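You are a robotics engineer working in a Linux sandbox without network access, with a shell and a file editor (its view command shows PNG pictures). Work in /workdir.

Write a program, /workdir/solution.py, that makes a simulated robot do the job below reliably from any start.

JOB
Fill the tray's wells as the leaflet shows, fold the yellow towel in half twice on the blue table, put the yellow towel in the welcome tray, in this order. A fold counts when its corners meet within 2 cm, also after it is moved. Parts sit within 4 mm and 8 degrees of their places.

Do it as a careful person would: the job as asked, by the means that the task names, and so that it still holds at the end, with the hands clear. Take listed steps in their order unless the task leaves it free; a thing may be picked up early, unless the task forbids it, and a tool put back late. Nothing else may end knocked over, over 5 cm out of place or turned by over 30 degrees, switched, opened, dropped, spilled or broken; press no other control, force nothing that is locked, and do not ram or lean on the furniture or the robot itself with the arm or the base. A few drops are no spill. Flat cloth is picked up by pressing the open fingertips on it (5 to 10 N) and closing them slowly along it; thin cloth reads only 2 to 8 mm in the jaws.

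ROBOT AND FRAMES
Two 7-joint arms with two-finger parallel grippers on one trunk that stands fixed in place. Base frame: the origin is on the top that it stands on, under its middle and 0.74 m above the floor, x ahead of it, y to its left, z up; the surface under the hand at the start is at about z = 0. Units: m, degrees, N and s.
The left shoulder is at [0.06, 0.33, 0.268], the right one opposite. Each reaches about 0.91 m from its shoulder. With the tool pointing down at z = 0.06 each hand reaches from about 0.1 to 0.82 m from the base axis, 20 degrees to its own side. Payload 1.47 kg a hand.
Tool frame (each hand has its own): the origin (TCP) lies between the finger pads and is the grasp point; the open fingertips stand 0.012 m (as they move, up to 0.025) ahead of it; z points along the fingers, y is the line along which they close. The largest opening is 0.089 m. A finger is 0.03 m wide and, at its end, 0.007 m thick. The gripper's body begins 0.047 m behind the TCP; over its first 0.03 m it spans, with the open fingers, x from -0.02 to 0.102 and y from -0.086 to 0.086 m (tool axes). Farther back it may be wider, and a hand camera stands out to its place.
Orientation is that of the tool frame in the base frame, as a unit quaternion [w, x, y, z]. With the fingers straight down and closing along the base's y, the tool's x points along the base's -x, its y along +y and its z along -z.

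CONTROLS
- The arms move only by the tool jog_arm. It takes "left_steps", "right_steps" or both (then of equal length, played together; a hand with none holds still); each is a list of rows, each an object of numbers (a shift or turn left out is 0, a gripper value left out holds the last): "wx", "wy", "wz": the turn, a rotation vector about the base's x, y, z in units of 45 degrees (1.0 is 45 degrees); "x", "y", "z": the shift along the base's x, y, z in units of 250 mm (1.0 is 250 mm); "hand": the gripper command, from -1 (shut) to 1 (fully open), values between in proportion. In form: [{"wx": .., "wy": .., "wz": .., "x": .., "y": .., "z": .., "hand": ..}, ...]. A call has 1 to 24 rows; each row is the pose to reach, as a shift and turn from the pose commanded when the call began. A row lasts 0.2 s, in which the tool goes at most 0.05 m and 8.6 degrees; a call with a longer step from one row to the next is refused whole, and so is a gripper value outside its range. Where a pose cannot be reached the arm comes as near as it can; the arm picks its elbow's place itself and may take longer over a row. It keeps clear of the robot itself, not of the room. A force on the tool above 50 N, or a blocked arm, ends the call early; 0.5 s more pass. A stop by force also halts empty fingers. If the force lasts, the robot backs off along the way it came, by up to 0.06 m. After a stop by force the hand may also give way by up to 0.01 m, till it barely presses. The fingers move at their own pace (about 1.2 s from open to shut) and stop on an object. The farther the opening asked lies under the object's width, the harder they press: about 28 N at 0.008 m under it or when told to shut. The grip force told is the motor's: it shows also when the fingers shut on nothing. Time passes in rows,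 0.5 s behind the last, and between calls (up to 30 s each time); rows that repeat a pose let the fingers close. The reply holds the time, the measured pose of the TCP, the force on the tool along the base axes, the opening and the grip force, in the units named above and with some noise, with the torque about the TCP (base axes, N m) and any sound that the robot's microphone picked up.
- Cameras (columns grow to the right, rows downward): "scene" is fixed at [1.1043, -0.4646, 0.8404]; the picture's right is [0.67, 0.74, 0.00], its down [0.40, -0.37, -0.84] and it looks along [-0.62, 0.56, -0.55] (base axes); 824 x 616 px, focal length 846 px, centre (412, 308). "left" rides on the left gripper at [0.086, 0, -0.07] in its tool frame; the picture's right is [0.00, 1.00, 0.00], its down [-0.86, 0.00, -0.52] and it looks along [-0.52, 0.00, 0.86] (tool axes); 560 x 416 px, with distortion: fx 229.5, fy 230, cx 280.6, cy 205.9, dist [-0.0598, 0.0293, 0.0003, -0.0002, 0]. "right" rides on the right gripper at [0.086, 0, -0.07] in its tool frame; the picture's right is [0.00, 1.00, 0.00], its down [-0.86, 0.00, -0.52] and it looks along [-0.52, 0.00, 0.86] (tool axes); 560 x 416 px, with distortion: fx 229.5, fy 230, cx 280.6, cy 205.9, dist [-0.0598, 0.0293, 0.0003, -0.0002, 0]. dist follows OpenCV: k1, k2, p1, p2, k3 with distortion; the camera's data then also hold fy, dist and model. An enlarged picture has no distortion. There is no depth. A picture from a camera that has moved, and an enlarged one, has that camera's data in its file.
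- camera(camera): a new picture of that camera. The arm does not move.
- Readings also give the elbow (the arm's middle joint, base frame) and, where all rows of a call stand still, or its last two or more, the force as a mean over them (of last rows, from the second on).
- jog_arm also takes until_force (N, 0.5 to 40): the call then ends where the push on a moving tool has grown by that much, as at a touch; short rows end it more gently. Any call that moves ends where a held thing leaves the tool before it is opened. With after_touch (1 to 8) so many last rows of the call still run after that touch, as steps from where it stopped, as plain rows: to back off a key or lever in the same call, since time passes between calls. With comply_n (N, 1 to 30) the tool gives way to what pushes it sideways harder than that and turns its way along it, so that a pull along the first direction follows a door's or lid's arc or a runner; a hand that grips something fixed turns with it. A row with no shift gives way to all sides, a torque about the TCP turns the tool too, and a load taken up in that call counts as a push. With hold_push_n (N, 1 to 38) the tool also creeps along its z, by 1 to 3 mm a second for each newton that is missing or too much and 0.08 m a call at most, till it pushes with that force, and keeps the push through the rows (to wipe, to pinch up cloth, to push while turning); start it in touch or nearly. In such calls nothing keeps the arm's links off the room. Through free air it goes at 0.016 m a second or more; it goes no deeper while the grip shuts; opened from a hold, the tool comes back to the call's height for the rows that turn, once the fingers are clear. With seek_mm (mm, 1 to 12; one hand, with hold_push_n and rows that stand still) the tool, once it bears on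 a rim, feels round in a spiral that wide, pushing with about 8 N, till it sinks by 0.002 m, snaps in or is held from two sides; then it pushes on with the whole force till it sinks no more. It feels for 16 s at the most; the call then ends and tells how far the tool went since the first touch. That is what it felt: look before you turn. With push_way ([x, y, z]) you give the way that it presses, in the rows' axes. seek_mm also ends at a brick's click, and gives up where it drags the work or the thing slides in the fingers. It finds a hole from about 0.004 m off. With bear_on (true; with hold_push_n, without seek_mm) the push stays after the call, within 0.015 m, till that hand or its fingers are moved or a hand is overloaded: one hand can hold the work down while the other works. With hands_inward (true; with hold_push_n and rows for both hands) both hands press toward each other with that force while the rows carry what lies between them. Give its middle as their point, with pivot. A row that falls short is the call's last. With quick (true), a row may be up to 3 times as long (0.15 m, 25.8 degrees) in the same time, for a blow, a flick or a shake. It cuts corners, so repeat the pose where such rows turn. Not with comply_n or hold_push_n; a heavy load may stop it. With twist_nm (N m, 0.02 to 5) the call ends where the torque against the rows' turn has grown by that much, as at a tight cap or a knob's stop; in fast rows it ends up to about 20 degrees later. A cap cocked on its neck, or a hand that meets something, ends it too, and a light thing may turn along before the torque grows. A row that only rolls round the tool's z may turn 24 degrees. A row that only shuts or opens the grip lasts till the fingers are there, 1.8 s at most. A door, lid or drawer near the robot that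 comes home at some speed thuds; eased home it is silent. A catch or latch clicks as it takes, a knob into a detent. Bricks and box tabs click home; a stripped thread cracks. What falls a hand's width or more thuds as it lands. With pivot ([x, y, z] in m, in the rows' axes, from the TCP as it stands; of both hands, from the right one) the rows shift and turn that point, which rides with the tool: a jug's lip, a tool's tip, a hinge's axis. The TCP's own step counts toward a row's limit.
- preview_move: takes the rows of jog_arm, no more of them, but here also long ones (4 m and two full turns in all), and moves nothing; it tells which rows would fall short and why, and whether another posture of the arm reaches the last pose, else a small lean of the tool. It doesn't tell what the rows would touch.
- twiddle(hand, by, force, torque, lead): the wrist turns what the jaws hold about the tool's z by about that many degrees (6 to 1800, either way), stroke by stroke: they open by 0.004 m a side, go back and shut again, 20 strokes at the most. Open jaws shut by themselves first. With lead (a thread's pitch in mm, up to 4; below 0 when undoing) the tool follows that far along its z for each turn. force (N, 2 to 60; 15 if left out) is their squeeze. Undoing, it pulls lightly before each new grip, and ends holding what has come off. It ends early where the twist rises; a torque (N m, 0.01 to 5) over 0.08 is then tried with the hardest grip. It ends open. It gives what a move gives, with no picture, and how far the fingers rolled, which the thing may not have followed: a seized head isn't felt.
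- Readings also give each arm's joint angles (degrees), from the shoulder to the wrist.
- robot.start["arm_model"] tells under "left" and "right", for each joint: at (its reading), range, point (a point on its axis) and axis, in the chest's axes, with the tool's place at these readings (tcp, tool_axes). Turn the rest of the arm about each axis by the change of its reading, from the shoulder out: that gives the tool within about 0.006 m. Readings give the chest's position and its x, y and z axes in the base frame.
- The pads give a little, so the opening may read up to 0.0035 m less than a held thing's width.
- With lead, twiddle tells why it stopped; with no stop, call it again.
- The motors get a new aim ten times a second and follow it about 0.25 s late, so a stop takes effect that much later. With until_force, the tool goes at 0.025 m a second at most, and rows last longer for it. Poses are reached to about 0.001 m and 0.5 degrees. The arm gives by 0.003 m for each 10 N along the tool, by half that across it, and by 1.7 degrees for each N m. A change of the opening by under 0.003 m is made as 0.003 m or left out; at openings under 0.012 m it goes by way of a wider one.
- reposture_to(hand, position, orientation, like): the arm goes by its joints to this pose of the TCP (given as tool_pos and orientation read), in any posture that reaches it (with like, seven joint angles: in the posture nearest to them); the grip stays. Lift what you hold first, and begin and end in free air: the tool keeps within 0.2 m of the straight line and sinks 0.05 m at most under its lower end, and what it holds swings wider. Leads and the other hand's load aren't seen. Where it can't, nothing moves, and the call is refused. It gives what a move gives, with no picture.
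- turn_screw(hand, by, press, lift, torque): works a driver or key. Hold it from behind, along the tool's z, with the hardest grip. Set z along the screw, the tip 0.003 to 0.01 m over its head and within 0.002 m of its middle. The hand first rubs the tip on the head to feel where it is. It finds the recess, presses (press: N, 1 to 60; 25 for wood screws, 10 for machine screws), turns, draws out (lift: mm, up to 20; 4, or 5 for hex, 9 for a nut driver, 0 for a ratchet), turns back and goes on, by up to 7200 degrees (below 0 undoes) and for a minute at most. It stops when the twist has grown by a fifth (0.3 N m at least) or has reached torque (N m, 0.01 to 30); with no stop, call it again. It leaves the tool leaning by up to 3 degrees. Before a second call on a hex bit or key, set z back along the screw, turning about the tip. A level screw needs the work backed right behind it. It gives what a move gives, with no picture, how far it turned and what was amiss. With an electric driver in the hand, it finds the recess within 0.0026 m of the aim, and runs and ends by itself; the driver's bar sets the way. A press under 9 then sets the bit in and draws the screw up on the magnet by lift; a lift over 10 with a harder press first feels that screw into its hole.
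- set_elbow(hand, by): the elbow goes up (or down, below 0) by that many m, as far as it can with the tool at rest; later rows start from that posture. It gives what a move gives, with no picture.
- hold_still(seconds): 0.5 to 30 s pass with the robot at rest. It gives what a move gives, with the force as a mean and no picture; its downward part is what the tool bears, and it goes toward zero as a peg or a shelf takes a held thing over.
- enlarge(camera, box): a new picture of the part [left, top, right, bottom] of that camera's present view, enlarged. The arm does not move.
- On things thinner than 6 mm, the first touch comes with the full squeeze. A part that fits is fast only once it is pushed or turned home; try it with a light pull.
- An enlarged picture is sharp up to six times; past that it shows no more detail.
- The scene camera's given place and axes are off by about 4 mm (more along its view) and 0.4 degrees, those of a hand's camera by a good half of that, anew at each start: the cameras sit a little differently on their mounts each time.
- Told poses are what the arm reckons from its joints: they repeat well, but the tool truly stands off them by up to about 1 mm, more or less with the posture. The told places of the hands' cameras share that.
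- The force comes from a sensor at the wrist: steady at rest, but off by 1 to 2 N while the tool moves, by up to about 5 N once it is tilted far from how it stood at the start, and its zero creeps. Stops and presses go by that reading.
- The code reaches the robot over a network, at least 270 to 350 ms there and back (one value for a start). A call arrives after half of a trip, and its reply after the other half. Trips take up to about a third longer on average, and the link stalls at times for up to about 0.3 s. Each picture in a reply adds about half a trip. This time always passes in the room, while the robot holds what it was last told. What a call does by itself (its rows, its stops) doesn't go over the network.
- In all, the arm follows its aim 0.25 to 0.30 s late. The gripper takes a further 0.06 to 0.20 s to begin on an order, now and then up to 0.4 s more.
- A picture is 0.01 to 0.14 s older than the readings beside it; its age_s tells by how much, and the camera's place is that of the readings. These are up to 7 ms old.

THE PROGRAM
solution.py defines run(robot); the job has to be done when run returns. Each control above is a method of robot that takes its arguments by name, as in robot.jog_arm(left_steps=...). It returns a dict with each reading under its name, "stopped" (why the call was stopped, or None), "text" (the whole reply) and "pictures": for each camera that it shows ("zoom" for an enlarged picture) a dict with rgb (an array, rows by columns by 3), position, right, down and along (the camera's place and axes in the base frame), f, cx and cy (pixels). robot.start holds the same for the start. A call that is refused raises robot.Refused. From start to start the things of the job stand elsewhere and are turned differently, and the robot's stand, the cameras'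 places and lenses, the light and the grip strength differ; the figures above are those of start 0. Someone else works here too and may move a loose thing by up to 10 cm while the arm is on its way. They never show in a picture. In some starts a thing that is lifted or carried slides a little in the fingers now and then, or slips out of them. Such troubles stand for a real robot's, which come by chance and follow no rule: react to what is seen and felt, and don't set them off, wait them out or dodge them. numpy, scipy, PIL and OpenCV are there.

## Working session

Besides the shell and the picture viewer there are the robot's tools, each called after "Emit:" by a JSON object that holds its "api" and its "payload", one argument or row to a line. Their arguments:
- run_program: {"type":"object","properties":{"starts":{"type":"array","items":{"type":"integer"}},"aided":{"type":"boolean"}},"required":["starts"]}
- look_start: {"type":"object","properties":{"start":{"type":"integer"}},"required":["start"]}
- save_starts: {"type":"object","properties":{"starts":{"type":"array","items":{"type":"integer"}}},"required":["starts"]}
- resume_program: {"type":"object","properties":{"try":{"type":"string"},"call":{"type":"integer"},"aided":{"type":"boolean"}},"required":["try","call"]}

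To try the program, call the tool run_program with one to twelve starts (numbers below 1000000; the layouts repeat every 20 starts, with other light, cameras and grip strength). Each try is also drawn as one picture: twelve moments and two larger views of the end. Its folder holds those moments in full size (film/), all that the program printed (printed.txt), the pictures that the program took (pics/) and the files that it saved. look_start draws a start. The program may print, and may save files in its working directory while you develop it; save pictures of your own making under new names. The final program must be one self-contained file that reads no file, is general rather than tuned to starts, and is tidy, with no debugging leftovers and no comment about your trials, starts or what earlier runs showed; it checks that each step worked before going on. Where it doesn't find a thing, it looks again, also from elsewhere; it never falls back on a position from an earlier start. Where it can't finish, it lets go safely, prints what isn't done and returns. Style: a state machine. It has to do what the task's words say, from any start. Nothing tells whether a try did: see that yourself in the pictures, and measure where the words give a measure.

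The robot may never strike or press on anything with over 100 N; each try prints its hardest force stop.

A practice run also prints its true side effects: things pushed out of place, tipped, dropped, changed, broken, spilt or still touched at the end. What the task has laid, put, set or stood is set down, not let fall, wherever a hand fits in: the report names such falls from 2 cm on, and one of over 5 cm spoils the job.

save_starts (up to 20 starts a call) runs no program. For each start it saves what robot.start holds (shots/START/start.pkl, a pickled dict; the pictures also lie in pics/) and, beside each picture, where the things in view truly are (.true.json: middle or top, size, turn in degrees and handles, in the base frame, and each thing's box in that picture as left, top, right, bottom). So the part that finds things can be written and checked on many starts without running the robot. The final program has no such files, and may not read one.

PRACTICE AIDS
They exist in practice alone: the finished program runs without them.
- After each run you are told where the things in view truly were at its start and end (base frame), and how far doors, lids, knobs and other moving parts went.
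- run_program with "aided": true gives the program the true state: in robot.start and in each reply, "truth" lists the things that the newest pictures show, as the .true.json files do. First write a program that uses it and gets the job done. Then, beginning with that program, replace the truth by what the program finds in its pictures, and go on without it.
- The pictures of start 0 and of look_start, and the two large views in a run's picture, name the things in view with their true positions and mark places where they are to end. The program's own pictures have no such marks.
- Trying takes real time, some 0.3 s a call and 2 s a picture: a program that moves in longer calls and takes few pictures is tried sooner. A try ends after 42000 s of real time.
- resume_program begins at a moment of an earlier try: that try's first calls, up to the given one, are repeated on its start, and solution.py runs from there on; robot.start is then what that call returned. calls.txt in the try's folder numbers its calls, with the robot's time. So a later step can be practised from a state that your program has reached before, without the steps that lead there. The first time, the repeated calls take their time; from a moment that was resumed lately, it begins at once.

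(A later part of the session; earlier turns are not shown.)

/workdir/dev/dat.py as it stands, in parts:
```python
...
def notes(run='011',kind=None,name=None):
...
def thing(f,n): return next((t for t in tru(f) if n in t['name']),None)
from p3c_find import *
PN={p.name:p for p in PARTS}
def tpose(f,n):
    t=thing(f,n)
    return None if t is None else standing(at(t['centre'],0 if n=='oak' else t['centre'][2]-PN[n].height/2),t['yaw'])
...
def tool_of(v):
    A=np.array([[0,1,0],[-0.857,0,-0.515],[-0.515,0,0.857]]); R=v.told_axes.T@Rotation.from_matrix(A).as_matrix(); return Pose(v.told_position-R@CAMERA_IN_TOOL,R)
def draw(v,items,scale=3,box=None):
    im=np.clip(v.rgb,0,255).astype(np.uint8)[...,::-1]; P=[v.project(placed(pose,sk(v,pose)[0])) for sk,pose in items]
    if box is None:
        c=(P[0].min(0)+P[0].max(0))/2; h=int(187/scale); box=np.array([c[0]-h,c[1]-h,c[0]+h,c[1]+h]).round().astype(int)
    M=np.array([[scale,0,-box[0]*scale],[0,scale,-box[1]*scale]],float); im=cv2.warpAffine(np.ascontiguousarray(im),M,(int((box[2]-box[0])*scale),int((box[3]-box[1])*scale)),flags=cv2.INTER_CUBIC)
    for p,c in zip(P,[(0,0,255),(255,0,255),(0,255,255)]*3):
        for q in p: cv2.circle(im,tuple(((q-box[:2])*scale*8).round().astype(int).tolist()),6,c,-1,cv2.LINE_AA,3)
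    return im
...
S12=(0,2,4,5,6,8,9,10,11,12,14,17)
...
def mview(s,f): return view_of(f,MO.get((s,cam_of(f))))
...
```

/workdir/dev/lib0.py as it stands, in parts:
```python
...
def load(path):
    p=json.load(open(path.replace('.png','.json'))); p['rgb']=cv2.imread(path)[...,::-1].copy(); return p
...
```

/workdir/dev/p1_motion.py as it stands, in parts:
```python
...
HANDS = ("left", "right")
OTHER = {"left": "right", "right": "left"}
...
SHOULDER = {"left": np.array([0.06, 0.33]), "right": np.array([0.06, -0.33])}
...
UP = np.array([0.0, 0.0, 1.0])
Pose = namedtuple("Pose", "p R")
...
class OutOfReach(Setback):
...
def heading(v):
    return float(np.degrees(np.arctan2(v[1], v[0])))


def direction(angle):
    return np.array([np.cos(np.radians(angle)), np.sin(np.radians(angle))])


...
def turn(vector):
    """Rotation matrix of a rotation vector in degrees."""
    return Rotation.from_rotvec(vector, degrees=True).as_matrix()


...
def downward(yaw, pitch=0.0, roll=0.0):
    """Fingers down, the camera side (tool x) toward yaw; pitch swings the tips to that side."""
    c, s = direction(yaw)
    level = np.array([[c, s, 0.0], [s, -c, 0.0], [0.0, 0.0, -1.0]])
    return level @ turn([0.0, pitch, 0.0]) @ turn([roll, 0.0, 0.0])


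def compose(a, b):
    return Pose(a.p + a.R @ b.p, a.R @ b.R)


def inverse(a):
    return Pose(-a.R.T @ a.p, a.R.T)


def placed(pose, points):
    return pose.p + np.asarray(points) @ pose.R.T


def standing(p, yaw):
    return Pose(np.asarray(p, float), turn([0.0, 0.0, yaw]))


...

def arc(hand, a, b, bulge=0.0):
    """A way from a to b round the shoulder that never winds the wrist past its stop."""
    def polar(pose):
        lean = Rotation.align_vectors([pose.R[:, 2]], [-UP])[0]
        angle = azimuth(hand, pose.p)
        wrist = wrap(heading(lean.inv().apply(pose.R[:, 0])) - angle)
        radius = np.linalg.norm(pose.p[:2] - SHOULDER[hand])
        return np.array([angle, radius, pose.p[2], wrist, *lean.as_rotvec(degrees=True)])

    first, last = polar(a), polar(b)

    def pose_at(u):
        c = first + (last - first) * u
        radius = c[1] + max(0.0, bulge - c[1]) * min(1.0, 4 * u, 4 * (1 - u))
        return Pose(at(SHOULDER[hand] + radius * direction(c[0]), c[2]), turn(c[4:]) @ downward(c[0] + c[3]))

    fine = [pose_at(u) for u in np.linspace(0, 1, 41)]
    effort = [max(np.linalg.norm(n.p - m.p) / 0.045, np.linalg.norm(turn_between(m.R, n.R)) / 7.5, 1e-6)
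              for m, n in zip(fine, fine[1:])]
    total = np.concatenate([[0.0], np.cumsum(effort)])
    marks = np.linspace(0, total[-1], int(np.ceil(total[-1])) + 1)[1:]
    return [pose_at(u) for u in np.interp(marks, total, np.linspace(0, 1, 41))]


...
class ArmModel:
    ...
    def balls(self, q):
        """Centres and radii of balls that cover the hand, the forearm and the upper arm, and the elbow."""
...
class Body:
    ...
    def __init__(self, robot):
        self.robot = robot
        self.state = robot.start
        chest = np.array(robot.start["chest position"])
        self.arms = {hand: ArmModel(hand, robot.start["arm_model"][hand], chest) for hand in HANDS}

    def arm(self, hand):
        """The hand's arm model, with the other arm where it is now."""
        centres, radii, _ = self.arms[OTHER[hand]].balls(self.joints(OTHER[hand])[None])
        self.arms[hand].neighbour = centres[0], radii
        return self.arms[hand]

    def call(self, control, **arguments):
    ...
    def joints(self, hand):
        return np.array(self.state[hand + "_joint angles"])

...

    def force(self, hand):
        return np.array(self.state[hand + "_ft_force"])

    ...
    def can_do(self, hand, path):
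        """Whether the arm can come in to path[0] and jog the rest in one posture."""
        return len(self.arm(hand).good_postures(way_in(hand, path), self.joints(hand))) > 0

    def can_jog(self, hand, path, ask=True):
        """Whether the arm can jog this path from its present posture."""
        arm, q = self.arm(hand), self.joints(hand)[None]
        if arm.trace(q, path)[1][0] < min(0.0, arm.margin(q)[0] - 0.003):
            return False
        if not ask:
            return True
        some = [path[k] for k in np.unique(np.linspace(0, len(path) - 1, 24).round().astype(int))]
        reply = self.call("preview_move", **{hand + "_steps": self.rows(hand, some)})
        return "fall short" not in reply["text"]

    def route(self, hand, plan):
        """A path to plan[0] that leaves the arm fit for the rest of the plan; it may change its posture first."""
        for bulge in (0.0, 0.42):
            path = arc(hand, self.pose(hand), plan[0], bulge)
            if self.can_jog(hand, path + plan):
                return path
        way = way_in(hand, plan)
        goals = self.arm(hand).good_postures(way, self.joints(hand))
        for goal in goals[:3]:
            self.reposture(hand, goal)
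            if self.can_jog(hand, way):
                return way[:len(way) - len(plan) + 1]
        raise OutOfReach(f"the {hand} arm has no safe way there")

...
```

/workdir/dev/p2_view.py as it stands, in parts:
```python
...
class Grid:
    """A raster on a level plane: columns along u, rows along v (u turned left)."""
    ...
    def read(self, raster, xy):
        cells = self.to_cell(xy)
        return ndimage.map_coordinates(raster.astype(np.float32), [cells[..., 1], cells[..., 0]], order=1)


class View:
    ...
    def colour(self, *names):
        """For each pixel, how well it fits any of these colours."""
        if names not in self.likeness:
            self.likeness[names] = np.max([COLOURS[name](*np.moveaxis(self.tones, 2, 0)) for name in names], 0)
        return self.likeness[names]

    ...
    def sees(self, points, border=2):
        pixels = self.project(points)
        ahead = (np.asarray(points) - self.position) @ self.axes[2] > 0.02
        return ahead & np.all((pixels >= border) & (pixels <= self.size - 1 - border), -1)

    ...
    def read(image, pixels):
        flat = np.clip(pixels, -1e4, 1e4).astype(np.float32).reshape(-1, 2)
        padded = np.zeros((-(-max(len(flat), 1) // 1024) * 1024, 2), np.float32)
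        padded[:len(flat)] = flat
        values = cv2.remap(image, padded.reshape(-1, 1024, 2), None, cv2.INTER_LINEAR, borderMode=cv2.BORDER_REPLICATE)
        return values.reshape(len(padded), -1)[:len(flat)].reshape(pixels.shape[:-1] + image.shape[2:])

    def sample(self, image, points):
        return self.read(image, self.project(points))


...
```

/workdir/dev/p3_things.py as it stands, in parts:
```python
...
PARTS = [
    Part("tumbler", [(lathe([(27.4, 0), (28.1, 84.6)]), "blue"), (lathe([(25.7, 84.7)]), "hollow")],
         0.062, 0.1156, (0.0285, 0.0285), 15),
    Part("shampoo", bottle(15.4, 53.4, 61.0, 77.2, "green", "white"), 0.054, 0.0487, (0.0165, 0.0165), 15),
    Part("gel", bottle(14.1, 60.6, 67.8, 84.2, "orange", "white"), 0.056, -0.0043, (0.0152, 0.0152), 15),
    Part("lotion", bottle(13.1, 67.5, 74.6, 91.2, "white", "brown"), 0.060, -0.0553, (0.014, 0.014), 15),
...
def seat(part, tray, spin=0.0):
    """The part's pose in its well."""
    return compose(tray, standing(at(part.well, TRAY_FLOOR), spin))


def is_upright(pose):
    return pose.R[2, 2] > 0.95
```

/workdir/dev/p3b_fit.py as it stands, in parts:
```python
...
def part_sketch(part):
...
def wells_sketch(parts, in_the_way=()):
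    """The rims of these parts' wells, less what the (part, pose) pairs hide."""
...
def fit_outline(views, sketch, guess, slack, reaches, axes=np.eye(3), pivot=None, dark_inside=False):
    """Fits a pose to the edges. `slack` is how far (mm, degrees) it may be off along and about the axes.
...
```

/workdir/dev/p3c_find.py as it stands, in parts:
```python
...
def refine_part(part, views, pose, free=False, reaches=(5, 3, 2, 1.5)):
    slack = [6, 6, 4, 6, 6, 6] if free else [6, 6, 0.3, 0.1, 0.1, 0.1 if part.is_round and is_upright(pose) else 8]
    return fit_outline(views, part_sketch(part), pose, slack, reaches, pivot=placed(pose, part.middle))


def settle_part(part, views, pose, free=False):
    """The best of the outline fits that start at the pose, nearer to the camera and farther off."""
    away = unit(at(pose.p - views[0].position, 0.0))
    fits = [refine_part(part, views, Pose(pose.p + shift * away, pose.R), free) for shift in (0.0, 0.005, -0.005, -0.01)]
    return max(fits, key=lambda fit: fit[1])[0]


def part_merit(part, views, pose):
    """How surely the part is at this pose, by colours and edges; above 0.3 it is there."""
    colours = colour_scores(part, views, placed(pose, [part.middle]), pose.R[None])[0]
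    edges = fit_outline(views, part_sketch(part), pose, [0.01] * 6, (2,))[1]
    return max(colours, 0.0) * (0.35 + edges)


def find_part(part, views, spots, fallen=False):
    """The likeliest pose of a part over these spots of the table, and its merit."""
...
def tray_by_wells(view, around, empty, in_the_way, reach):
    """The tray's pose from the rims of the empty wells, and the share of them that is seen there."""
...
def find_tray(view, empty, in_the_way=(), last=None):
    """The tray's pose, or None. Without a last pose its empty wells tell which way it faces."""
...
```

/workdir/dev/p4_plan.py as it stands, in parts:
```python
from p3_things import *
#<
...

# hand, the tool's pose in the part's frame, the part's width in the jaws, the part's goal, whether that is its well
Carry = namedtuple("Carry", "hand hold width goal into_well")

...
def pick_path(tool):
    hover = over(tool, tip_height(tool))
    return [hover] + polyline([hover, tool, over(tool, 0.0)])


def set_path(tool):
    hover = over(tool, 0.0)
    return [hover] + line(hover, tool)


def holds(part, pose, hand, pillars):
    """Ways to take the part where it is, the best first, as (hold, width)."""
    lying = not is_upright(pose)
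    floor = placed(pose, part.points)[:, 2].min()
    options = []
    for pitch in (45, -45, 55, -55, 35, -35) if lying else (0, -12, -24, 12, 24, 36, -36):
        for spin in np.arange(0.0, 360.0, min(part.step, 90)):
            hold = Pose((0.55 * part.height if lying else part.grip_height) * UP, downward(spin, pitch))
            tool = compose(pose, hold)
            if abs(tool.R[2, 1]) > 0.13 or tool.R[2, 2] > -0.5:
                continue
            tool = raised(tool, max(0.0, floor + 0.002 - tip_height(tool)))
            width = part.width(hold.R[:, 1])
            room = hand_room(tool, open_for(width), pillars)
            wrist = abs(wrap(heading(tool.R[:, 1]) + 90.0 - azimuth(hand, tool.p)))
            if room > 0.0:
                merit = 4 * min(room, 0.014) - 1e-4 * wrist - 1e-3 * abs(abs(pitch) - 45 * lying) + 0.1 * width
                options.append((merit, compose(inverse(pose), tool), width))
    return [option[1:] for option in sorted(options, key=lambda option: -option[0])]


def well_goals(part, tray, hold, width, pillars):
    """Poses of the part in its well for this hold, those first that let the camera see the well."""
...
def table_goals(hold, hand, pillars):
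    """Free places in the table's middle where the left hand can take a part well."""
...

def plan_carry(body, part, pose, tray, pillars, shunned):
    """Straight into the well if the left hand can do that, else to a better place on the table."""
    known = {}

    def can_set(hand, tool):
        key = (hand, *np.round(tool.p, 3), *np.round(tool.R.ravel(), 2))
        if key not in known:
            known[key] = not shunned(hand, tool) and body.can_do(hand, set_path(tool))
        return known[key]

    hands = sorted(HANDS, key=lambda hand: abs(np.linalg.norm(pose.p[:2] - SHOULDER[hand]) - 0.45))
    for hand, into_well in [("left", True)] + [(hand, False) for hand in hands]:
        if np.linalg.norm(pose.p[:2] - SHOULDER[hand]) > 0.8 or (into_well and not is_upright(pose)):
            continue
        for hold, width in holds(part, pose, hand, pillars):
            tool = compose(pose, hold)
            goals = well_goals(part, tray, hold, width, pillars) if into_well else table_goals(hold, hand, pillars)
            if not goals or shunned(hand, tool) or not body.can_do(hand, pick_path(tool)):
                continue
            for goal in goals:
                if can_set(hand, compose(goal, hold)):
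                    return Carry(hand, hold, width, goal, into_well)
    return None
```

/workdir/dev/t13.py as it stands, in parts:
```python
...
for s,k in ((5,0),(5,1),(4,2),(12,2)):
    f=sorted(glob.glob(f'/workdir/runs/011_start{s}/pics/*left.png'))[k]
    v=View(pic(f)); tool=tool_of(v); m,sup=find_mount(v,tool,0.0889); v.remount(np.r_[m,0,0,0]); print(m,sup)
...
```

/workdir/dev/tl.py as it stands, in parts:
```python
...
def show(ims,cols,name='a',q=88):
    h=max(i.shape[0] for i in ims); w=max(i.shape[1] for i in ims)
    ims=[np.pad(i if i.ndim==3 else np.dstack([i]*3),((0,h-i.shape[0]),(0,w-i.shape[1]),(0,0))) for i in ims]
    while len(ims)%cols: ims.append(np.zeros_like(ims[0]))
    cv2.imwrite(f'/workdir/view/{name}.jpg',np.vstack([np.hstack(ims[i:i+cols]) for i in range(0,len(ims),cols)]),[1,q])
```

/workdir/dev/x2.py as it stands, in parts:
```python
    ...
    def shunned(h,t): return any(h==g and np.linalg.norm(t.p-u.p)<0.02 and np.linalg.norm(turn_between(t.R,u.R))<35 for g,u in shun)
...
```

View /workdir/view/a.jpg

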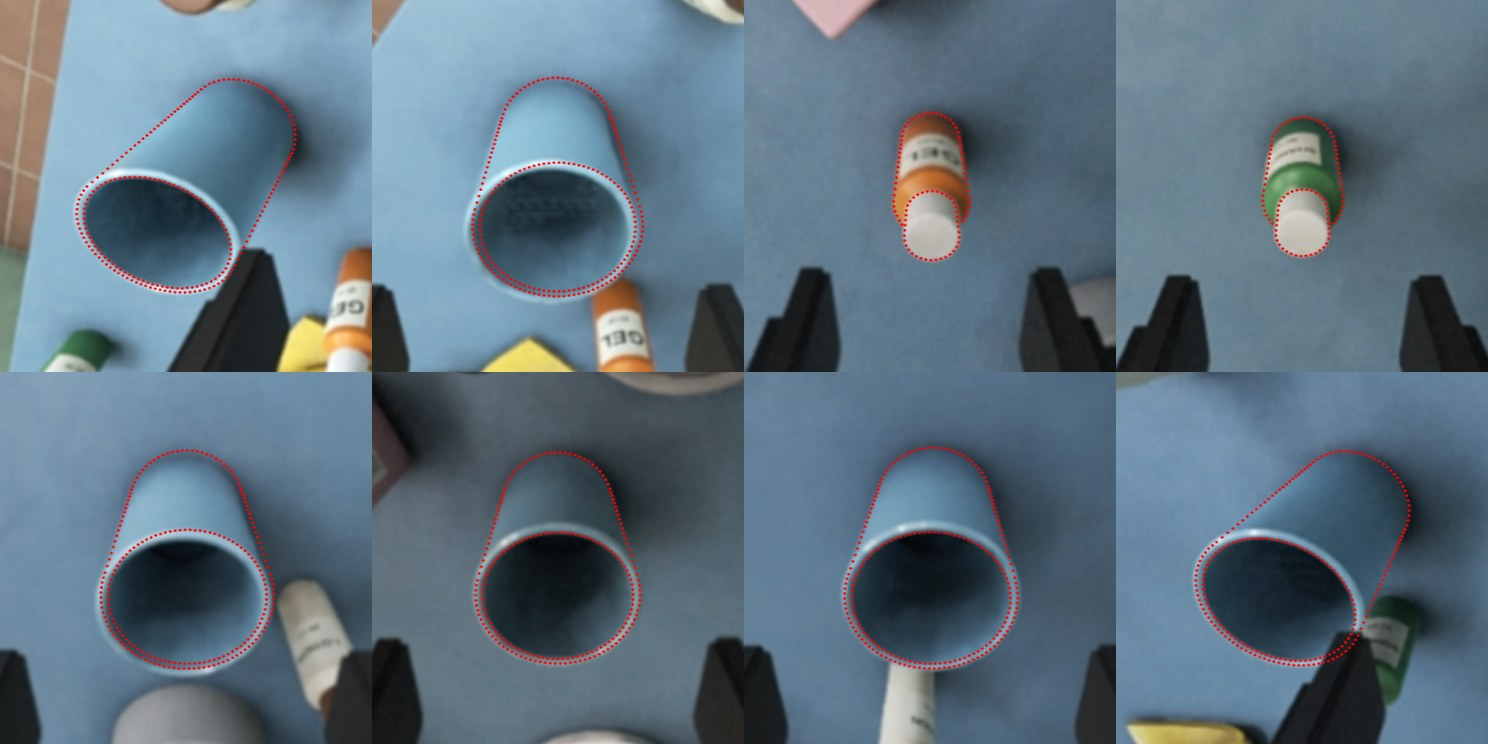

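```bash
cd /workdir/dev; cat >> p3c_find.py <<'E'


def part_in_hand(part, view, tool, hold):
    """The pose of a held part, which may have slid or swung between the pads, and the fit's support."""
    fits = []
    for ahead, down in itertools.product((0.0, 0.003, -0.003), (0.0, 0.005, 0.011)):
        guess = compose(Pose(tool.p + tool.R @ [ahead, 0.0, down], tool.R), inverse(hold))
        pose, support = fit_outline([view], part_sketch(part), guess, [2.5, 0.7, 4, 0.4, 2.5, 0.3], (3, 2, 1, 1),
                                    axes=tool.R, pivot=tool.p)
        fits.append((pose, support - 3 * down))
    return max(fits, key=lambda fit: fit[1])
E
cat > t22.py <<'E'
from dat import *
import time
rng=np.random.default_rng(0); t0=time.time()
names=[p.name for p in PARTS]; ims=[]
for K in ('low','zoom'):
  E={n:[] for n in names}
  for s,kind,name,f in notes('011',K):
    t=thing(f,name); T=tpose(f,'oak')
    if t is None or T is None or t['centre'][1]<0.35: continue
    v=mview(s,f); part=PN[name]; k=names.index(name); P=tpose(f,name); tool=tool_of(v)
    # nominal hold
    x=tool.R[:,0]; pitch=np.degrees(np.arcsin(tool.R[2,0])); 
    g=standing(tool.p-part.grip_height*UP, heading(T.R[:,0]) if name=='soap' else 0); hold=compose(inverse(g),tool)
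    pose,sup=part_in_hand(part,v,tool,hold)
    way=[(part,pose)]+[(p,seat(p,T)) for p in PARTS[:k]]
    last=standing(T.p+[*rng.normal(size=2)*0.0015,0],heading(T.R[:,0])+rng.normal()*0.3)
    tr,sw=tray_by_wells(v,last,PARTS[k:k+2],way,0.003)
    d=(pose.p-seat(part,tr).p)-(P.p-seat(part,T).p)
    A=downward(heading(tool.R[:,1])+90)
    e=A.T@d*1000; e1=A.T@(pose.p-P.p)*1000
    E[name].append([*e,*e1,sup,sw])
    if np.abs(e[:2]).max()>1.6:
        print(K,s,name,e.round(1),e1.round(1),round(sup,2),round(sw,2),'tilt',t['tilt'],np.degrees(np.arccos(pose.R[2,2])).round(1))
        if K=='low' and len(ims)<8: ims.append(draw(v,[(part_sketch(part),pose),(wells_sketch(PARTS[k:k+2],way),tr)],scale=1.6))
  for n in names: print(K,n,np.median(E[n],0).round(2),np.std(E[n],0).round(2)[:3])
print(time.time()-t0); show(ims,4)
E
python3 t22.py
```

```text
low 0 soap [-1.7 -0.5  2.2] [-0.1  0.5  2.5] 0.81 0.99 tilt 0 2.1
low 4 tumbler [ 0.8  2.  -0.2] [ 1.1 -0.9  0.5] 0.7 0.99 tilt 0 0.1
low 9 tumbler [ 1.1  1.8 -2.2] [ 3.1  0.8 -1.3] 0.63 1.0 tilt 0 1.0
low 10 shampoo [-17.1  -0.6  11.4] [-18.2  -0.7  11.7] 0.3 0.63 tilt 68 0.9
low 10 gel [-3.   1.9 -4.4] [-2.6  1.  -3.1] 0.39 0.98 tilt 36 2.2
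low tumbler [ 0.69  0.47 -2.19  0.68  0.1  -1.1   0.68  0.99] [0.54 0.9  1.2 ]
low shampoo [-0.    0.23 -0.54  0.74  0.27 -0.03  0.85  1.  ] [4.8  0.4  3.35]
low gel [ 0.13 -0.44 -0.39  0.31  0.23  0.26  0.82  1.  ] [1.21 0.81 1.27]
low lotion [-0.27 -0.43  0.18  0.26 -0.08  0.79  0.76  1.  ] [0.42 0.42 0.38]
low soap [-0.78 -0.32  1.12  0.5   0.22  1.23  0.8   0.99] [0.66 0.65 1.34]
zoom 0 soap [-0.5 -2.9 -0.4] [ 1.   1.2 -0.2] 0.88 0.82 tilt 0 0.5
zoom 2 soap [-2.  -0.6  2.6] [1.2 0.7 2.1] 0.8 0.99 tilt 0 2.4
zoom 4 tumbler [-0.   2.1  0.8] [ 0.5 -0.7  0.9] 0.54 0.97 tilt 0 0.1
zoom 5 gel [ 2.7  0.5 -0.4] [ 2.1 -0.4 -0.2] 0.74 0.22 tilt 0 0.3
zoom 5 lotion [-4.5 -0.9  0.3] [-3.7 -0.2  0.4] 0.65 0.78 tilt 0 3.0
zoom 9 soap [-1.7  0.5  2.2] [1.3 0.1 2.3] 0.84 0.64 tilt 0 0.7
zoom 10 shampoo [-23.4   0.1   4.5] [-24.4  -1.1   5.1] 0.23 0.57 tilt 68 0.8
zoom 10 gel [-7.7  0.8  1.1] [-7.3 -0.2  2.2] 0.31 0.98 tilt 36 0.6
zoom 10 soap [-1.6 -0.3  2.6] [-1.4 -0.7  3.4] 0.74 1.0 tilt 0 1.6
zoom 12 tumbler [-1.4  2.1 -0.8] [-0.1 -0.2 -0.9] 0.69 0.3 tilt 0 1.0
zoom 12 gel [ 1.7 -0.1 -1.5] [ 0.8 -0.5 -1.2] 0.66 0.98 tilt 0 1.2
zoom 17 soap [ 0.6  1.9 -0.1] [ 1.7 -0.7 -0.1] 0.9 0.46 tilt 0 0.6
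zoom tumbler [-0.    0.38 -0.4   0.17 -0.13  0.03  0.73  0.99] [0.78 1.01 1.25]
zoom shampoo [-0.22  0.09 -0.19  0.57  0.13 -0.04  0.78  0.99] [6.48 0.48 1.51]
zoom gel [ 0.67 -0.18 -0.6   0.75  0.01 -0.09  0.78  0.99] [2.74 0.54 1.02]
zoom lotion [-0.05 -0.44 -0.47 -0.06 -0.15 -0.06  0.67  0.99] [1.49 0.39 0.74]
zoom soap [-1.04 -0.66  0.62  1.14 -0.15  0.91  0.82  0.99] [0.95 1.18 1.18]
16.92629623413086
```

View /workdir/view/a.jpg

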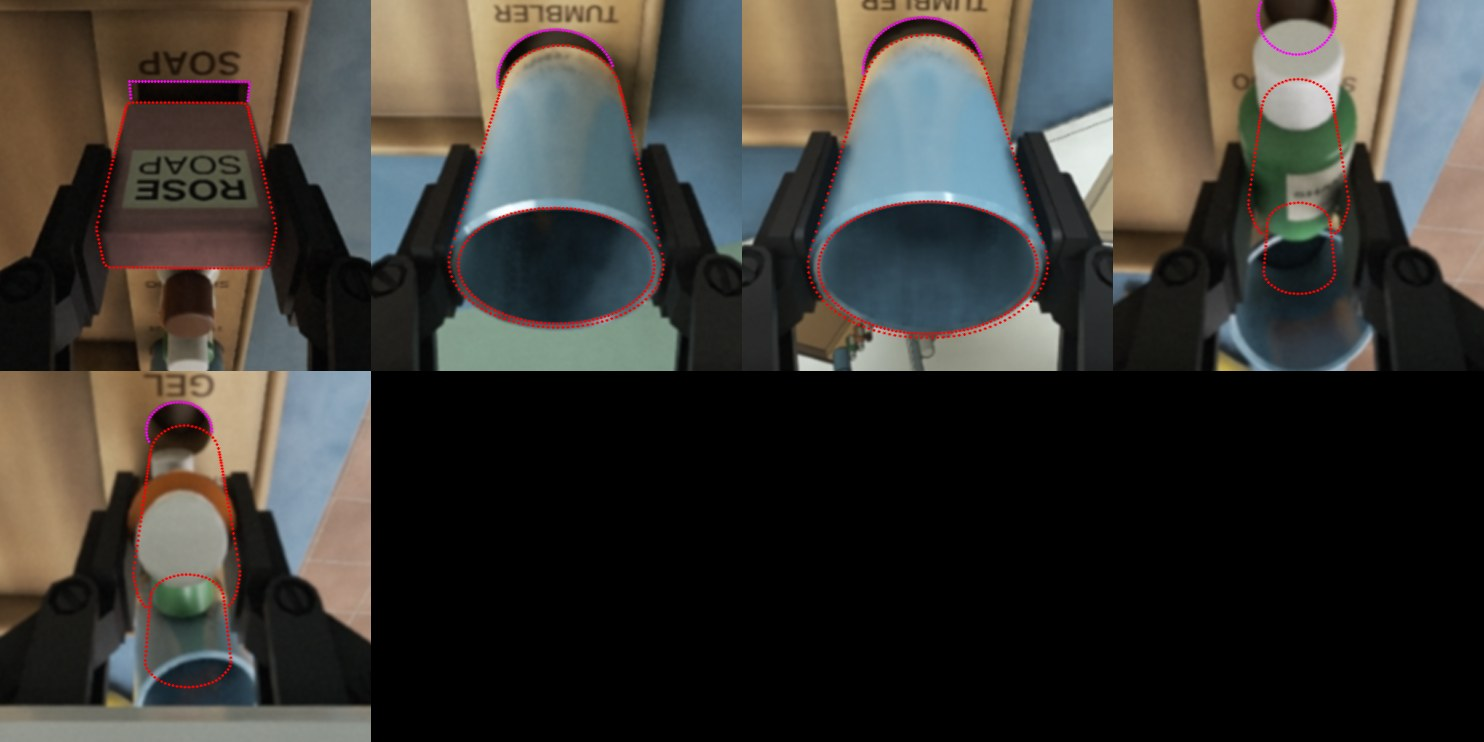

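```bash
cd /workdir/dev; python3 - <<'E'
s=open('p1_motion.py').read()
s=s.replace('''def arc(hand, a, b, bulge=0.0):
    """A way from a to b round the shoulder that never winds the wrist past its stop."""''','''def arc(hand, a, b, wide=False):
    """A way from a to b round the shoulder that never winds the wrist past its stop.

    It keeps back from the table's front, unless it is to go wide round the arm's base.
    """''')
s=s.replace('''        radius = c[1] + max(0.0, bulge - c[1]) * min(1.0, 4 * u, 4 * (1 - u))
''','''        radius = c[1] + max(0.0, (0.42 if wide else 0.33) - c[1]) * min(1.0, 4 * u, 4 * (1 - u)) * (swing > 25.0 or wide)
        if not wide:
            radius = min(radius, (max(a.p[0], b.p[0], 0.39) - SHOULDER[hand][0]) / max(direction(c[0])[0], 0.1))
''')
s=s.replace('''    first, last = polar(a), polar(b)
''','''    first, last = polar(a), polar(b)
    swing = abs(last[0] - first[0])
''')
s=s.replace('''        for bulge in (0.0, 0.42):
            path = arc(hand, self.pose(hand), plan[0], bulge)''','''        for wide in (False, True):
            path = arc(hand, self.pose(hand), plan[0], wide)''')
s=s.replace('''    def arm(self, hand):
        """The hand's arm model, with the other arm where it is now."""
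        centres, radii, _ = self.arms[OTHER[hand]].balls(self.joints(OTHER[hand])[None])
        self.arms[hand].neighbour = centres[0], radii
        return self.arms[hand]
''','''        self.side_by_side = False    # while the hands move together, only the other arm's shoulder is in the way

    def arm(self, hand):
        """The hand's arm model, with the other arm where it is now."""
        centres, radii, _ = self.arms[OTHER[hand]].balls(self.joints(OTHER[hand])[None])
        some = slice(-2, None) if self.side_by_side else slice(None)
        self.arms[hand].neighbour = centres[0, some], radii[some]
        return self.arms[hand]
''').replace('''for hand in HANDS}

        self.side_by_side''','''for hand in HANDS}
        self.side_by_side''')
s=s.replace('''        if not ask:
            return True
''','''        if not ask or self.side_by_side:
            return True
''')
s=s.replace('''    def force(self, hand):''','''    def grip_force(self, hand):
        return self.state[hand + "_grasp_force"]

    def force(self, hand):''')
open('p1_motion.py','w').write(s)

s=open('p3c_find.py').read()
a=s.index('def part_in_hand(')
s=s[:a]+'''def part_in_hand(part, view, tool, hold, felt=False):
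    """The pose of a held part, which may have slid or swung between the pads, or None.

    With `felt`, a touch has just told how far down it hangs.
    """
    def fit(ahead, down, swing):
        moved = Pose(tool.p + tool.R @ [ahead, 0.0, 0.0] - down * UP, tool.R @ turn([0.0, swing, 0.0]))
        slack = [2.5, 0.7, 0.7 if felt else 4, 0.3, 5 if swing else 0.6, 0.3]
        pose, support = fit_outline([view], part_sketch(part), compose(moved, inverse(hold)), slack, (3, 2, 1, 1),
                                    axes=downward(heading(tool.R[:, 1]) + 90.0), pivot=tool.p)
        return pose, support - 3 * down - 0.1 * bool(swing)

    downs = (0.0,) if felt else (0.0, 0.005, 0.011)
    fits = [fit(ahead, down, 0) for ahead in (0.0, 0.003, -0.003) for down in downs]
    if max(support for _, support in fits) < 0.6:
        fits += [fit(0.0, down, swing) for swing in (6, -6, 14, -14) for down in downs[:2]]
    pose, support = max(fits, key=lambda entry: entry[1])
    return pose if support > 0.42 else None
'''
s=s.replace('''    fits = [refine_part(part, views, Pose(pose.p + shift * away, pose.R), free) for shift in (0.0, 0.005, -0.005, -0.01)]
''','''    shifts = [by * away for by in (0.0, 0.005, -0.005, -0.01)] + [by * np.cross(UP, away) for by in (0.004, -0.004)]
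    fits = [refine_part(part, views, Pose(pose.p + shift, pose.R), free) for shift in shifts]
''').replace('''"""The best of the outline fits that start at the pose, nearer to the camera and farther off."""''','''"""The best of the outline fits that start at the pose and a little beside it."""''')
open('p3c_find.py','w').write(s)

s=open('p4_plan.py').read()
a=s.index('def plan_carry(')
s=s[:a]+'''def carry_path(hand, take, put):
    lift, lower = pick_path(take), set_path(put)
    return lift + arc(hand, lift[-1], lower[0]) + lower[1:]


def plan_carry(body, part, pose, tray, pillars, shunned, aside=False):
    """Straight into the well if the left hand can do that, else (or if told `aside`) to a better place on the table."""
    known = {}

    def can_set(hand, tool):
        key = (hand, *np.round(tool.p, 3), *np.round(tool.R.ravel(), 2))
        if key not in known:
            known[key] = not shunned(hand, tool) and body.can_do(hand, set_path(tool))
        return known[key]

    def options(hand, into_well):
        for hold, width in holds(part, pose, hand, pillars):
            tool = compose(pose, hold)
            goals = well_goals(part, tray, hold, width, pillars) if into_well else table_goals(hold, hand, pillars)
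            if goals and not shunned(hand, tool) and body.can_do(hand, pick_path(tool)):
                feasible = (goal for goal in goals if can_set(hand, compose(goal, hold)))
                yield from (Carry(part, hand, hold, width, goal, into_well) for goal in itertools.islice(feasible, 3))

    ways = [(hand, False) for hand in sorted(HANDS, key=lambda hand: abs(np.linalg.norm(pose.p[:2] - SHOULDER[hand]) - 0.45))]
    if is_upright(pose) and not aside:
        ways.insert(0, ("left", True))
    for hand, into_well in ways:
        if np.linalg.norm(pose.p[:2] - SHOULDER[hand]) > 0.8:
            continue
        first = None
        for carry in itertools.islice(options(hand, into_well), 24):
            if body.can_do(hand, carry_path(hand, compose(pose, carry.hold), compose(carry.goal, carry.hold))):
                return carry
            first = first or carry
        if first:
            return first
    return None
'''
s=s.replace('''# hand, the tool's pose in the part's frame, the part's width in the jaws, the part's goal, whether that is its well
Carry = namedtuple("Carry", "hand hold width goal into_well")''','''# hold: the tool's pose in the part's frame; width: the part's in the jaws; goal: the pose where it is set down
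Carry = namedtuple("Carry", "part hand hold width goal into_well")''')
s=s.replace("from p3_things import *","from p3c_find import *")
s=s.replace("(45, -45, 55, -55, 35, -35) if lying","(55, -45, 45, 65, -35, 35) if lying")
open('p4_plan.py','w').write(s)
E
cat > t23.py <<'E'
from dat import *
import time
names=[p.name for p in PARTS]; R={}
for s,kind,name,f in notes('011','after'):
    t=thing(f,name); T=tpose(f,'oak')
    if t is None or T is None or t['centre'][1]<0.35: continue
    v=mview(s,f); part=PN[name]; k=names.index(name)
    def m(p):
        pose=refine_part(p,[v],seat(p,T),reaches=(3,2))[0]; return round(part_merit(p,[v],pose),2)
    R.setdefault(name,[]).append(m(part))
    if k<4: R.setdefault('absent '+names[k+1],[]).append(m(PARTS[k+1]))
for s,kind,name,f in notes('011','end') if 0 else []: pass
for k,x in R.items(): print(k,np.array(x))
for s in S12:
    f=sorted(glob.glob(f'/workdir/runs/011_start{s}/pics/*left.png'))[-1]; v=mview(s,f); T=tpose(f,'oak')
    tr=find_tray(v,[],(),standing(T.p+[0.02,0.03,0],heading(T.R[:,0])+4))
    print(s,None if tr is None else ((tr.p-T.p)*1000).round(1),np.array([round(part_merit(p,[v],refine_part(p,[v],seat(p,tr),reaches=(5,3,2))[0]),2) for p in PARTS]),[int(np.linalg.norm(seat(p,T).p-tpose(f,p.name).p)<0.006) if thing(f,p.name) else -1 for p in PARTS])
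E
python3 t23.py; python3 -c "
import pickle; L=pickle.load(open('lying.pkl','rb')); print(len(L)); print(L[:30])" | cut -c1-1500
```

```text
tumbler [0.28 0.09 0.17 0.24 0.09 0.12 0.08 0.11 0.11 0.06]
absent shampoo [0. 0. 0. 0. 0. 0. 0. 0. 0. 0.]
shampoo [0.62 0.7  0.58 0.6  0.56 0.79 0.81 0.19 0.64 0.81 0.75]
absent gel [0.   0.03 0.02 0.02 0.01 0.05 0.01 0.29 0.04 0.03 0.04]
gel [0.61 0.58 0.65 0.57 0.56 0.11 0.83 0.78 0.8  0.73]
absent lotion [0.03 0.   0.   0.01 0.   0.   0.   0.2  0.   0.  ]
lotion [0.31 0.89 0.76 0.18 0.49 0.79 0.87 0.83 0.88]
absent soap [0.   0.   0.01 0.   0.   0.   0.   0.01 0.  ]
soap [0.62 0.93 0.44 0.66 0.21 0.84 0.66 0.12 0.32 0.58]
0 [5. 3. 0.] [0.4  0.69 0.69 0.92 0.69] [1, 1, 1, 1, 1]
2 [ 2. -3.  0.] [0.   0.69 0.64 0.8  0.67] [0, 1, 1, 1, 1]
4 [2. 0. 0.] [0.01 0.8  0.77 0.46 0.1 ] [1, 1, 1, 1, 0]
5 [2. 0. 0.] [0.42 0.59 0.67 0.73 0.  ] [1, 1, 1, 1, 0]
6 [5. 0. 0.] [0.37 0.7  0.7  0.78 0.64] [1, 1, 1, 1, 1]
8 [2. 3. 0.] [0.   0.77 0.17 0.35 0.3 ] [0, 1, 0, 1, 0]
9 [5. 0. 0.] [0.29 0.72 0.1  0.   0.54] [1, 1, 0, 0, 1]
10 [-1. -0.  0.] [0.02 0.13 0.05 0.14 0.91] [0, 0, 0, 0, 1]
11 [-1. -3.  0.] [0.26 0.08 0.61 0.64 0.12] [1, 0, 1, 1, 0]
12 [2. 0. 0.] [0.4  0.81 0.81 0.55 0.  ] [1, 1, 1, 1, 0]
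14 [-1.  0.  0.] [0.27 0.67 0.7  0.77 0.58] [1, 1, 1, 1, 0]
17 [2. 3. 0.] [0.34 0.71 0.72 0.   0.8 ] [1, 1, 1, 0, 1]
84
[(2, 'tumbler', '/workdir/runs/011_start2/pics/020_left.png'), (2, 'tumbler', '/workdir/runs/011_start2/pics/021_scene.png'), (2, 'tumbler', '/workdir/runs/011_start2/pics/042_scene.png'), (2, 'tumbler', '/workdir/runs/011_start2/pics/050_left.png'), (2, 'tumbler', '/workdir/runs/011_start2/pics/063_left.png'), (2, 'tumbler', '/workdir/runs/011_start2/pics/089_left.png'), (2, 'tumbler', '/workdir/runs/011_start2/pics/112_scene.png'), (2, 'tumbler', '/workdir/runs/011_start2/pics/123_left.png'), (2, 'tumbler', '/workdir/runs/011_start2/pics/125_left.png'), (2, 'tumbler', '/workdir/runs/011_start2/pics/136_left.png'), (2, 'tumbler', '/workdir/runs/011_start2/pics/138_left.png'), (8, 'tumbler', '/workdir/runs/011_start8/pics/018_left.png'), (8, 'tumbler', '/workdir/runs/011_start8/pics/019_scene.png'), (8, 'tumbler', '/workdir/runs/011_start8/pics/021_left.png'), (8, 'tumbler', '/workdir/runs/011_start8/pics/041_left.png'), (8, 'tumbler', '/workdir/runs/011_start8/pics/057_scene.png'), (8, 'tumbler', '/workdir/runs/011_start8/pics/061_left.png'), (8, 'tumbler', '/workdir/runs/011_start8/pics/076_scene.png'), (8, 'tumbler', '/workdir/runs/011_start8/pics/080_left.png'), (8, 'tumbler', '/workdir/runs/011_start8/pics/095_scene.png'), (8, 'tumbler', '/workdir/runs/011_start8/pics/098_left.png'), (8, 'tumbler', '/workdir/runs/011_start8/pics/113_scene.png'), (8, 'tumbler', '/workdir/runs/011_start8/pics/140_left.png'), (8, 'tumbler', '/workdir/runs/011_start8/pics/146_left.png'), (8,
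```

```bash
cd /workdir/dev; cat >> p3c_find.py <<'E'


def stands_in_well(part, view, tray):
    """Whether the picture shows the outline of the part where it stands out of its well."""
    def sketch(view, pose):
        points, normals = part_sketch(part)(view, pose)
        shown = (points[:, 2] > WELL_TOP) & (view.sample(view.colour("black"), placed(pose, points)) < 0.5)
        return points[shown], normals[shown]

    fits = [fit_outline([view], sketch, seat(part, Pose(tray.p + shift, tray.R)), [2, 2, 0.5, 0.5, 0.5, 1], (3, 2, 1))
            for shift in 0.003 * np.array([[0, 0, 0], [1, 0, 0], [-1, 0, 0], [0, 1, 0], [0, -1, 0]])]
    return max(support for _, support in fits)
E
cat > t23.py <<'E'
from dat import *
import time
names=[p.name for p in PARTS]; R={}
for s,kind,name,f in notes('011','after'):
    t=thing(f,name); T=tpose(f,'oak')
    if t is None or T is None or t['centre'][1]<0.35: continue
    v=mview(s,f); part=PN[name]; k=names.index(name)
    R.setdefault(name,[]).append(stands_in_well(part,v,T))
    if k<4: R.setdefault('absent '+names[k+1],[]).append(stands_in_well(PARTS[k+1],v,T))
for k,x in R.items(): print(k,np.array(x).round(2))
for s in S12:
    f=sorted(glob.glob(f'/workdir/runs/011_start{s}/pics/*left.png'))[-1]; v=mview(s,f); T=tpose(f,'oak')
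    tr=find_tray(v,[],(),standing(T.p+[0.02,0.03,0],heading(T.R[:,0])+4))
    print(s,np.array([round(stands_in_well(p,v,tr),2) for p in PARTS]),[int(np.linalg.norm(seat(p,T).p-tpose(f,p.name).p)<0.008) if thing(f,p.name) else -1 for p in PARTS])
E
python3 t23.py
cat > t24.py <<'E'
from dat import *
import time
L=pickle.load(open('lying.pkl','rb')); ims=[]
for s,name,f in L:
    if 'left' not in f: continue
    t=thing(f,name); v=mview(s,f); c=np.array(t['centre'])
    if c[2]<-0.05 or not v.sees(c,25) or np.linalg.norm(c-v.position)>0.5: continue
    part=PN[name]; t0=time.time()
    spots=Grid((0.2,0.3),(0.62,1.3),0.008).points(0.0).reshape(-1,3)
    pose,m=find_part(part,[v],spots,True)
    if pose is None: print(s,name,'none'); continue
    print(s,name,os.path.basename(f),c,t['tilt'],'err',((placed(pose,part.middle)-c)*1000).round(),'tilt',np.degrees(np.arccos(pose.R[2,2])).round(),'m %.2f t %.1f'%(m,time.time()-t0))
    if len(ims)<16: ims.append(draw(v,[(part_sketch(part),pose)],scale=2.5)[37:-37,37:-37])
show(ims,5)
E
python3 t24.py
```

```text
tumbler [0.85 0.87 0.73 0.65 0.9  0.21 0.83 0.7  0.87 0.76]
absent shampoo [0.39 0.38 0.41 0.44 0.47 0.33 0.47 0.45 0.46 0.41]
shampoo [0.95 1.   0.97 0.94 0.92 1.   0.98 0.47 0.92 0.97 0.98]
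absent gel [0.44 0.41 0.51 0.4  0.4  0.44 0.39 0.44 0.35 0.38 0.48]
gel [0.88 0.92 0.97 0.95 0.85 0.44 0.91 0.9  0.94 0.88]
absent lotion [0.48 0.48 0.48 0.39 0.43 0.48 0.37 0.67 0.38 0.4 ]
lotion [0.97 0.97 1.   0.81 0.94 0.97 0.98 0.99 0.99]
absent soap [0.44 0.48 0.52 0.32 0.4  0.4  0.31 0.32 0.4 ]
soap [0.98 1.   0.7  0.87 0.72 0.9  0.83 0.79 0.46 0.87]
0 [1.   1.   0.93 0.94 0.96] [1, 1, 1, 1, 1]
2 [0.68 1.   0.96 1.   0.96] [0, 1, 1, 1, 1]
4 [0.97 0.88 0.92 0.7  0.5 ] [1, 1, 1, 1, 0]
5 [0.97 0.96 0.85 0.94 0.73] [1, 1, 1, 1, 0]
6 [1.   0.96 0.89 0.92 0.96] [1, 1, 1, 1, 1]
8 [0.51 1.   0.57 0.5  0.54] [0, 1, 0, 1, 0]
9 [0.98 0.96 0.63 0.61 1.  ] [1, 1, 0, 0, 1]
10 [0.36 0.67 0.58 0.58 1.  ] [0, 0, 0, 0, 1]
11 [0.98 0.56 0.89 0.96 0.8 ] [1, 0, 1, 1, 0]
12 [0.97 0.92 0.96 0.92 0.69] [1, 1, 1, 1, 0]
14 [1.   0.92 0.89 0.97 0.61] [1, 1, 1, 1, 0]
17 [0.85 0.91 0.88 0.5  1.  ] [1, 1, 1, 0, 1]
2 tumbler 020_left.png [0.437 0.389 0.028] 89 err [ 2. -2. -0.] tilt 87.0 m 0.45 t 2.8
2 tumbler 050_left.png [0.437 0.389 0.028] 89 err [ -9. -10.   0.] tilt 90.0 m 0.40 t 2.2
2 tumbler 063_left.png [0.437 0.389 0.028] 89 err [ 4. -6. -0.] tilt 90.0 m 0.55 t 1.8
2 tumbler 089_left.png [0.437 0.389 0.028] 89 err [-4. 25. 14.] tilt 180.0 m 0.34 t 2.1
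2 tumbler 123_left.png [0.437 0.389 0.028] 89 err [-462.   -1.    0.] tilt 90.0 m 0.23 t 2.1
2 tumbler 125_left.png [0.437 0.389 0.028] 89 err [ 4. -1. -0.] tilt 90.0 m 0.35 t 1.6
2 tumbler 136_left.png [0.437 0.389 0.028] 89 err [ 3. -1. -0.] tilt 90.0 m 0.44 t 1.9
2 tumbler 138_left.png [0.437 0.389 0.028] 89 err [-460.  -57.    0.] tilt 90.0 m 0.32 t 2.9
8 tumbler 018_left.png [0.393 0.088 0.028] 89 err [-3. -7.  0.] tilt 90.0 m 0.47 t 3.3
8 tumbler 021_left.png [0.395 0.086 0.028] 90 err [-41. -13.   0.] tilt 90.0 m 0.43 t 2.7
8 tumbler 041_left.png [0.395 0.086 0.028] 90 err [-42.  -2.   0.] tilt 90.0 m 0.39 t 1.6
8 tumbler 061_left.png [0.395 0.086 0.028] 90 err [5. 1. 0.] tilt 90.0 m 0.45 t 1.5
8 tumbler 080_left.png [0.395 0.086 0.028] 90 err [5. 1. 0.] tilt 90.0 m 0.44 t 1.7
8 tumbler 098_left.png [0.395 0.086 0.028] 90 err [4. 1. 0.] tilt 90.0 m 0.41 t 1.5
8 tumbler 140_left.png [0.395 0.086 0.028] 90 err [10. -2.  0.] tilt 90.0 m 0.46 t 3.0
9 gel 066_left.png [0.415 0.215 0.014] 90 err [ 3. -0.  0.] tilt 90.0 m 0.88 t 1.4
9 gel 070_left.png [0.415 0.215 0.014] 90 err [ 3. -0.  0.] tilt 90.0 m 0.90 t 1.4
9 gel 074_left.png [0.415 0.215 0.014] 90 err [ 3. -0.  0.] tilt 90.0 m 0.88 t 1.4
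9 gel 078_left.png [0.415 0.215 0.014] 90 err [ 3. -0.  0.] tilt 90.0 m 0.89 t 1.4
9 gel 082_left.png [0.415 0.215 0.014] 90 err [ 3. -0.  0.] tilt 90.0 m 0.89 t 1.5
9 gel 086_left.png [0.415 0.215 0.014] 90 err [32. 14.  0.] tilt 90.0 m 0.53 t 1.4
5 soap 104_left.png [ 0.445 -0.138  0.01 ] 90 err [ 1. -0. -1.] tilt 90.0 m 1.17 t 3.2
12 soap 114_left.png [0.468 0.279 0.025] 90 err [-1. -0. -1.] tilt 90.0 m 1.06 t 2.3
12 soap 117_left.png [0.468 0.279 0.025] 90 err [ 1.  2. -1.] tilt 90.0 m 1.01 t 2.0
10 tumbler 069_left.png [0.428 0.389 0.06 ] 31 err [ 17. -40. -32.] tilt 90.0 m 0.57 t 1.7
10 tumbler 114_left.png [0.44  0.376 0.059] 37 err [ 16. -54. -31.] tilt 90.0 m 0.48 t 1.5
10 tumbler 150_left.png [0.44  0.376 0.059] 37 err [ 36. -91. -31.] tilt 90.0 m 0.37 t 1.7
10 tumbler 152_left.png [0.44  0.376 0.059] 37 err [-110.  276.  -33.] tilt 90.0 m 0.02 t 1.7
10 tumbler 161_left.png [0.44  0.376 0.059] 37 err [ 16. -68. -31.] tilt 90.0 m 0.33 t 1.6
10 tumbler 163_left.png [0.44  0.376 0.059] 37 err [ -2. -22. -31.] tilt 90.0 m 0.51 t 2.4
10 shampoo 069_left.png [0.417 0.474 0.087] 68 err [-10. -30. -72.] tilt 90.0 m 0.51 t 1.2
10 shampoo 076_left.png [0.418 0.459 0.045] 90 err [-1.  2.  4.] tilt 92.0 m 0.75 t 1.2
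10 shampoo 086_left.png [0.418 0.459 0.045] 90 err [-1. 18. -6.] tilt 0.0 m 0.51 t 1.2
10 shampoo 088_left.png [0.421 0.441 0.049] 106 err [ -0. -58. -34.] tilt 90.0 m 0.60 t 1.3
10 shampoo 114_left.png [0.405 0.434 0.046] 90 err [-2.  2. -0.] tilt 88.0 m 0.86 t 1.4
10 shampoo 150_left.png [0.405 0.434 0.046] 90 err [  17. -102.  -31.] tilt 90.0 m 0.34 t 1.3
10 shampoo 152_left.png [0.405 0.434 0.046] 90 err [ 26. -89. -31.] tilt 90.0 m 0.64 t 1.5
10 shampoo 161_left.png [0.405 0.434 0.046] 90 err [ -2. -36. -31.] tilt 90.0 m 0.78 t 1.4
10 shampoo 163_left.png [0.405 0.434 0.046] 90 err [-2. -1. -6.] tilt 95.0 m 0.80 t 1.2
```

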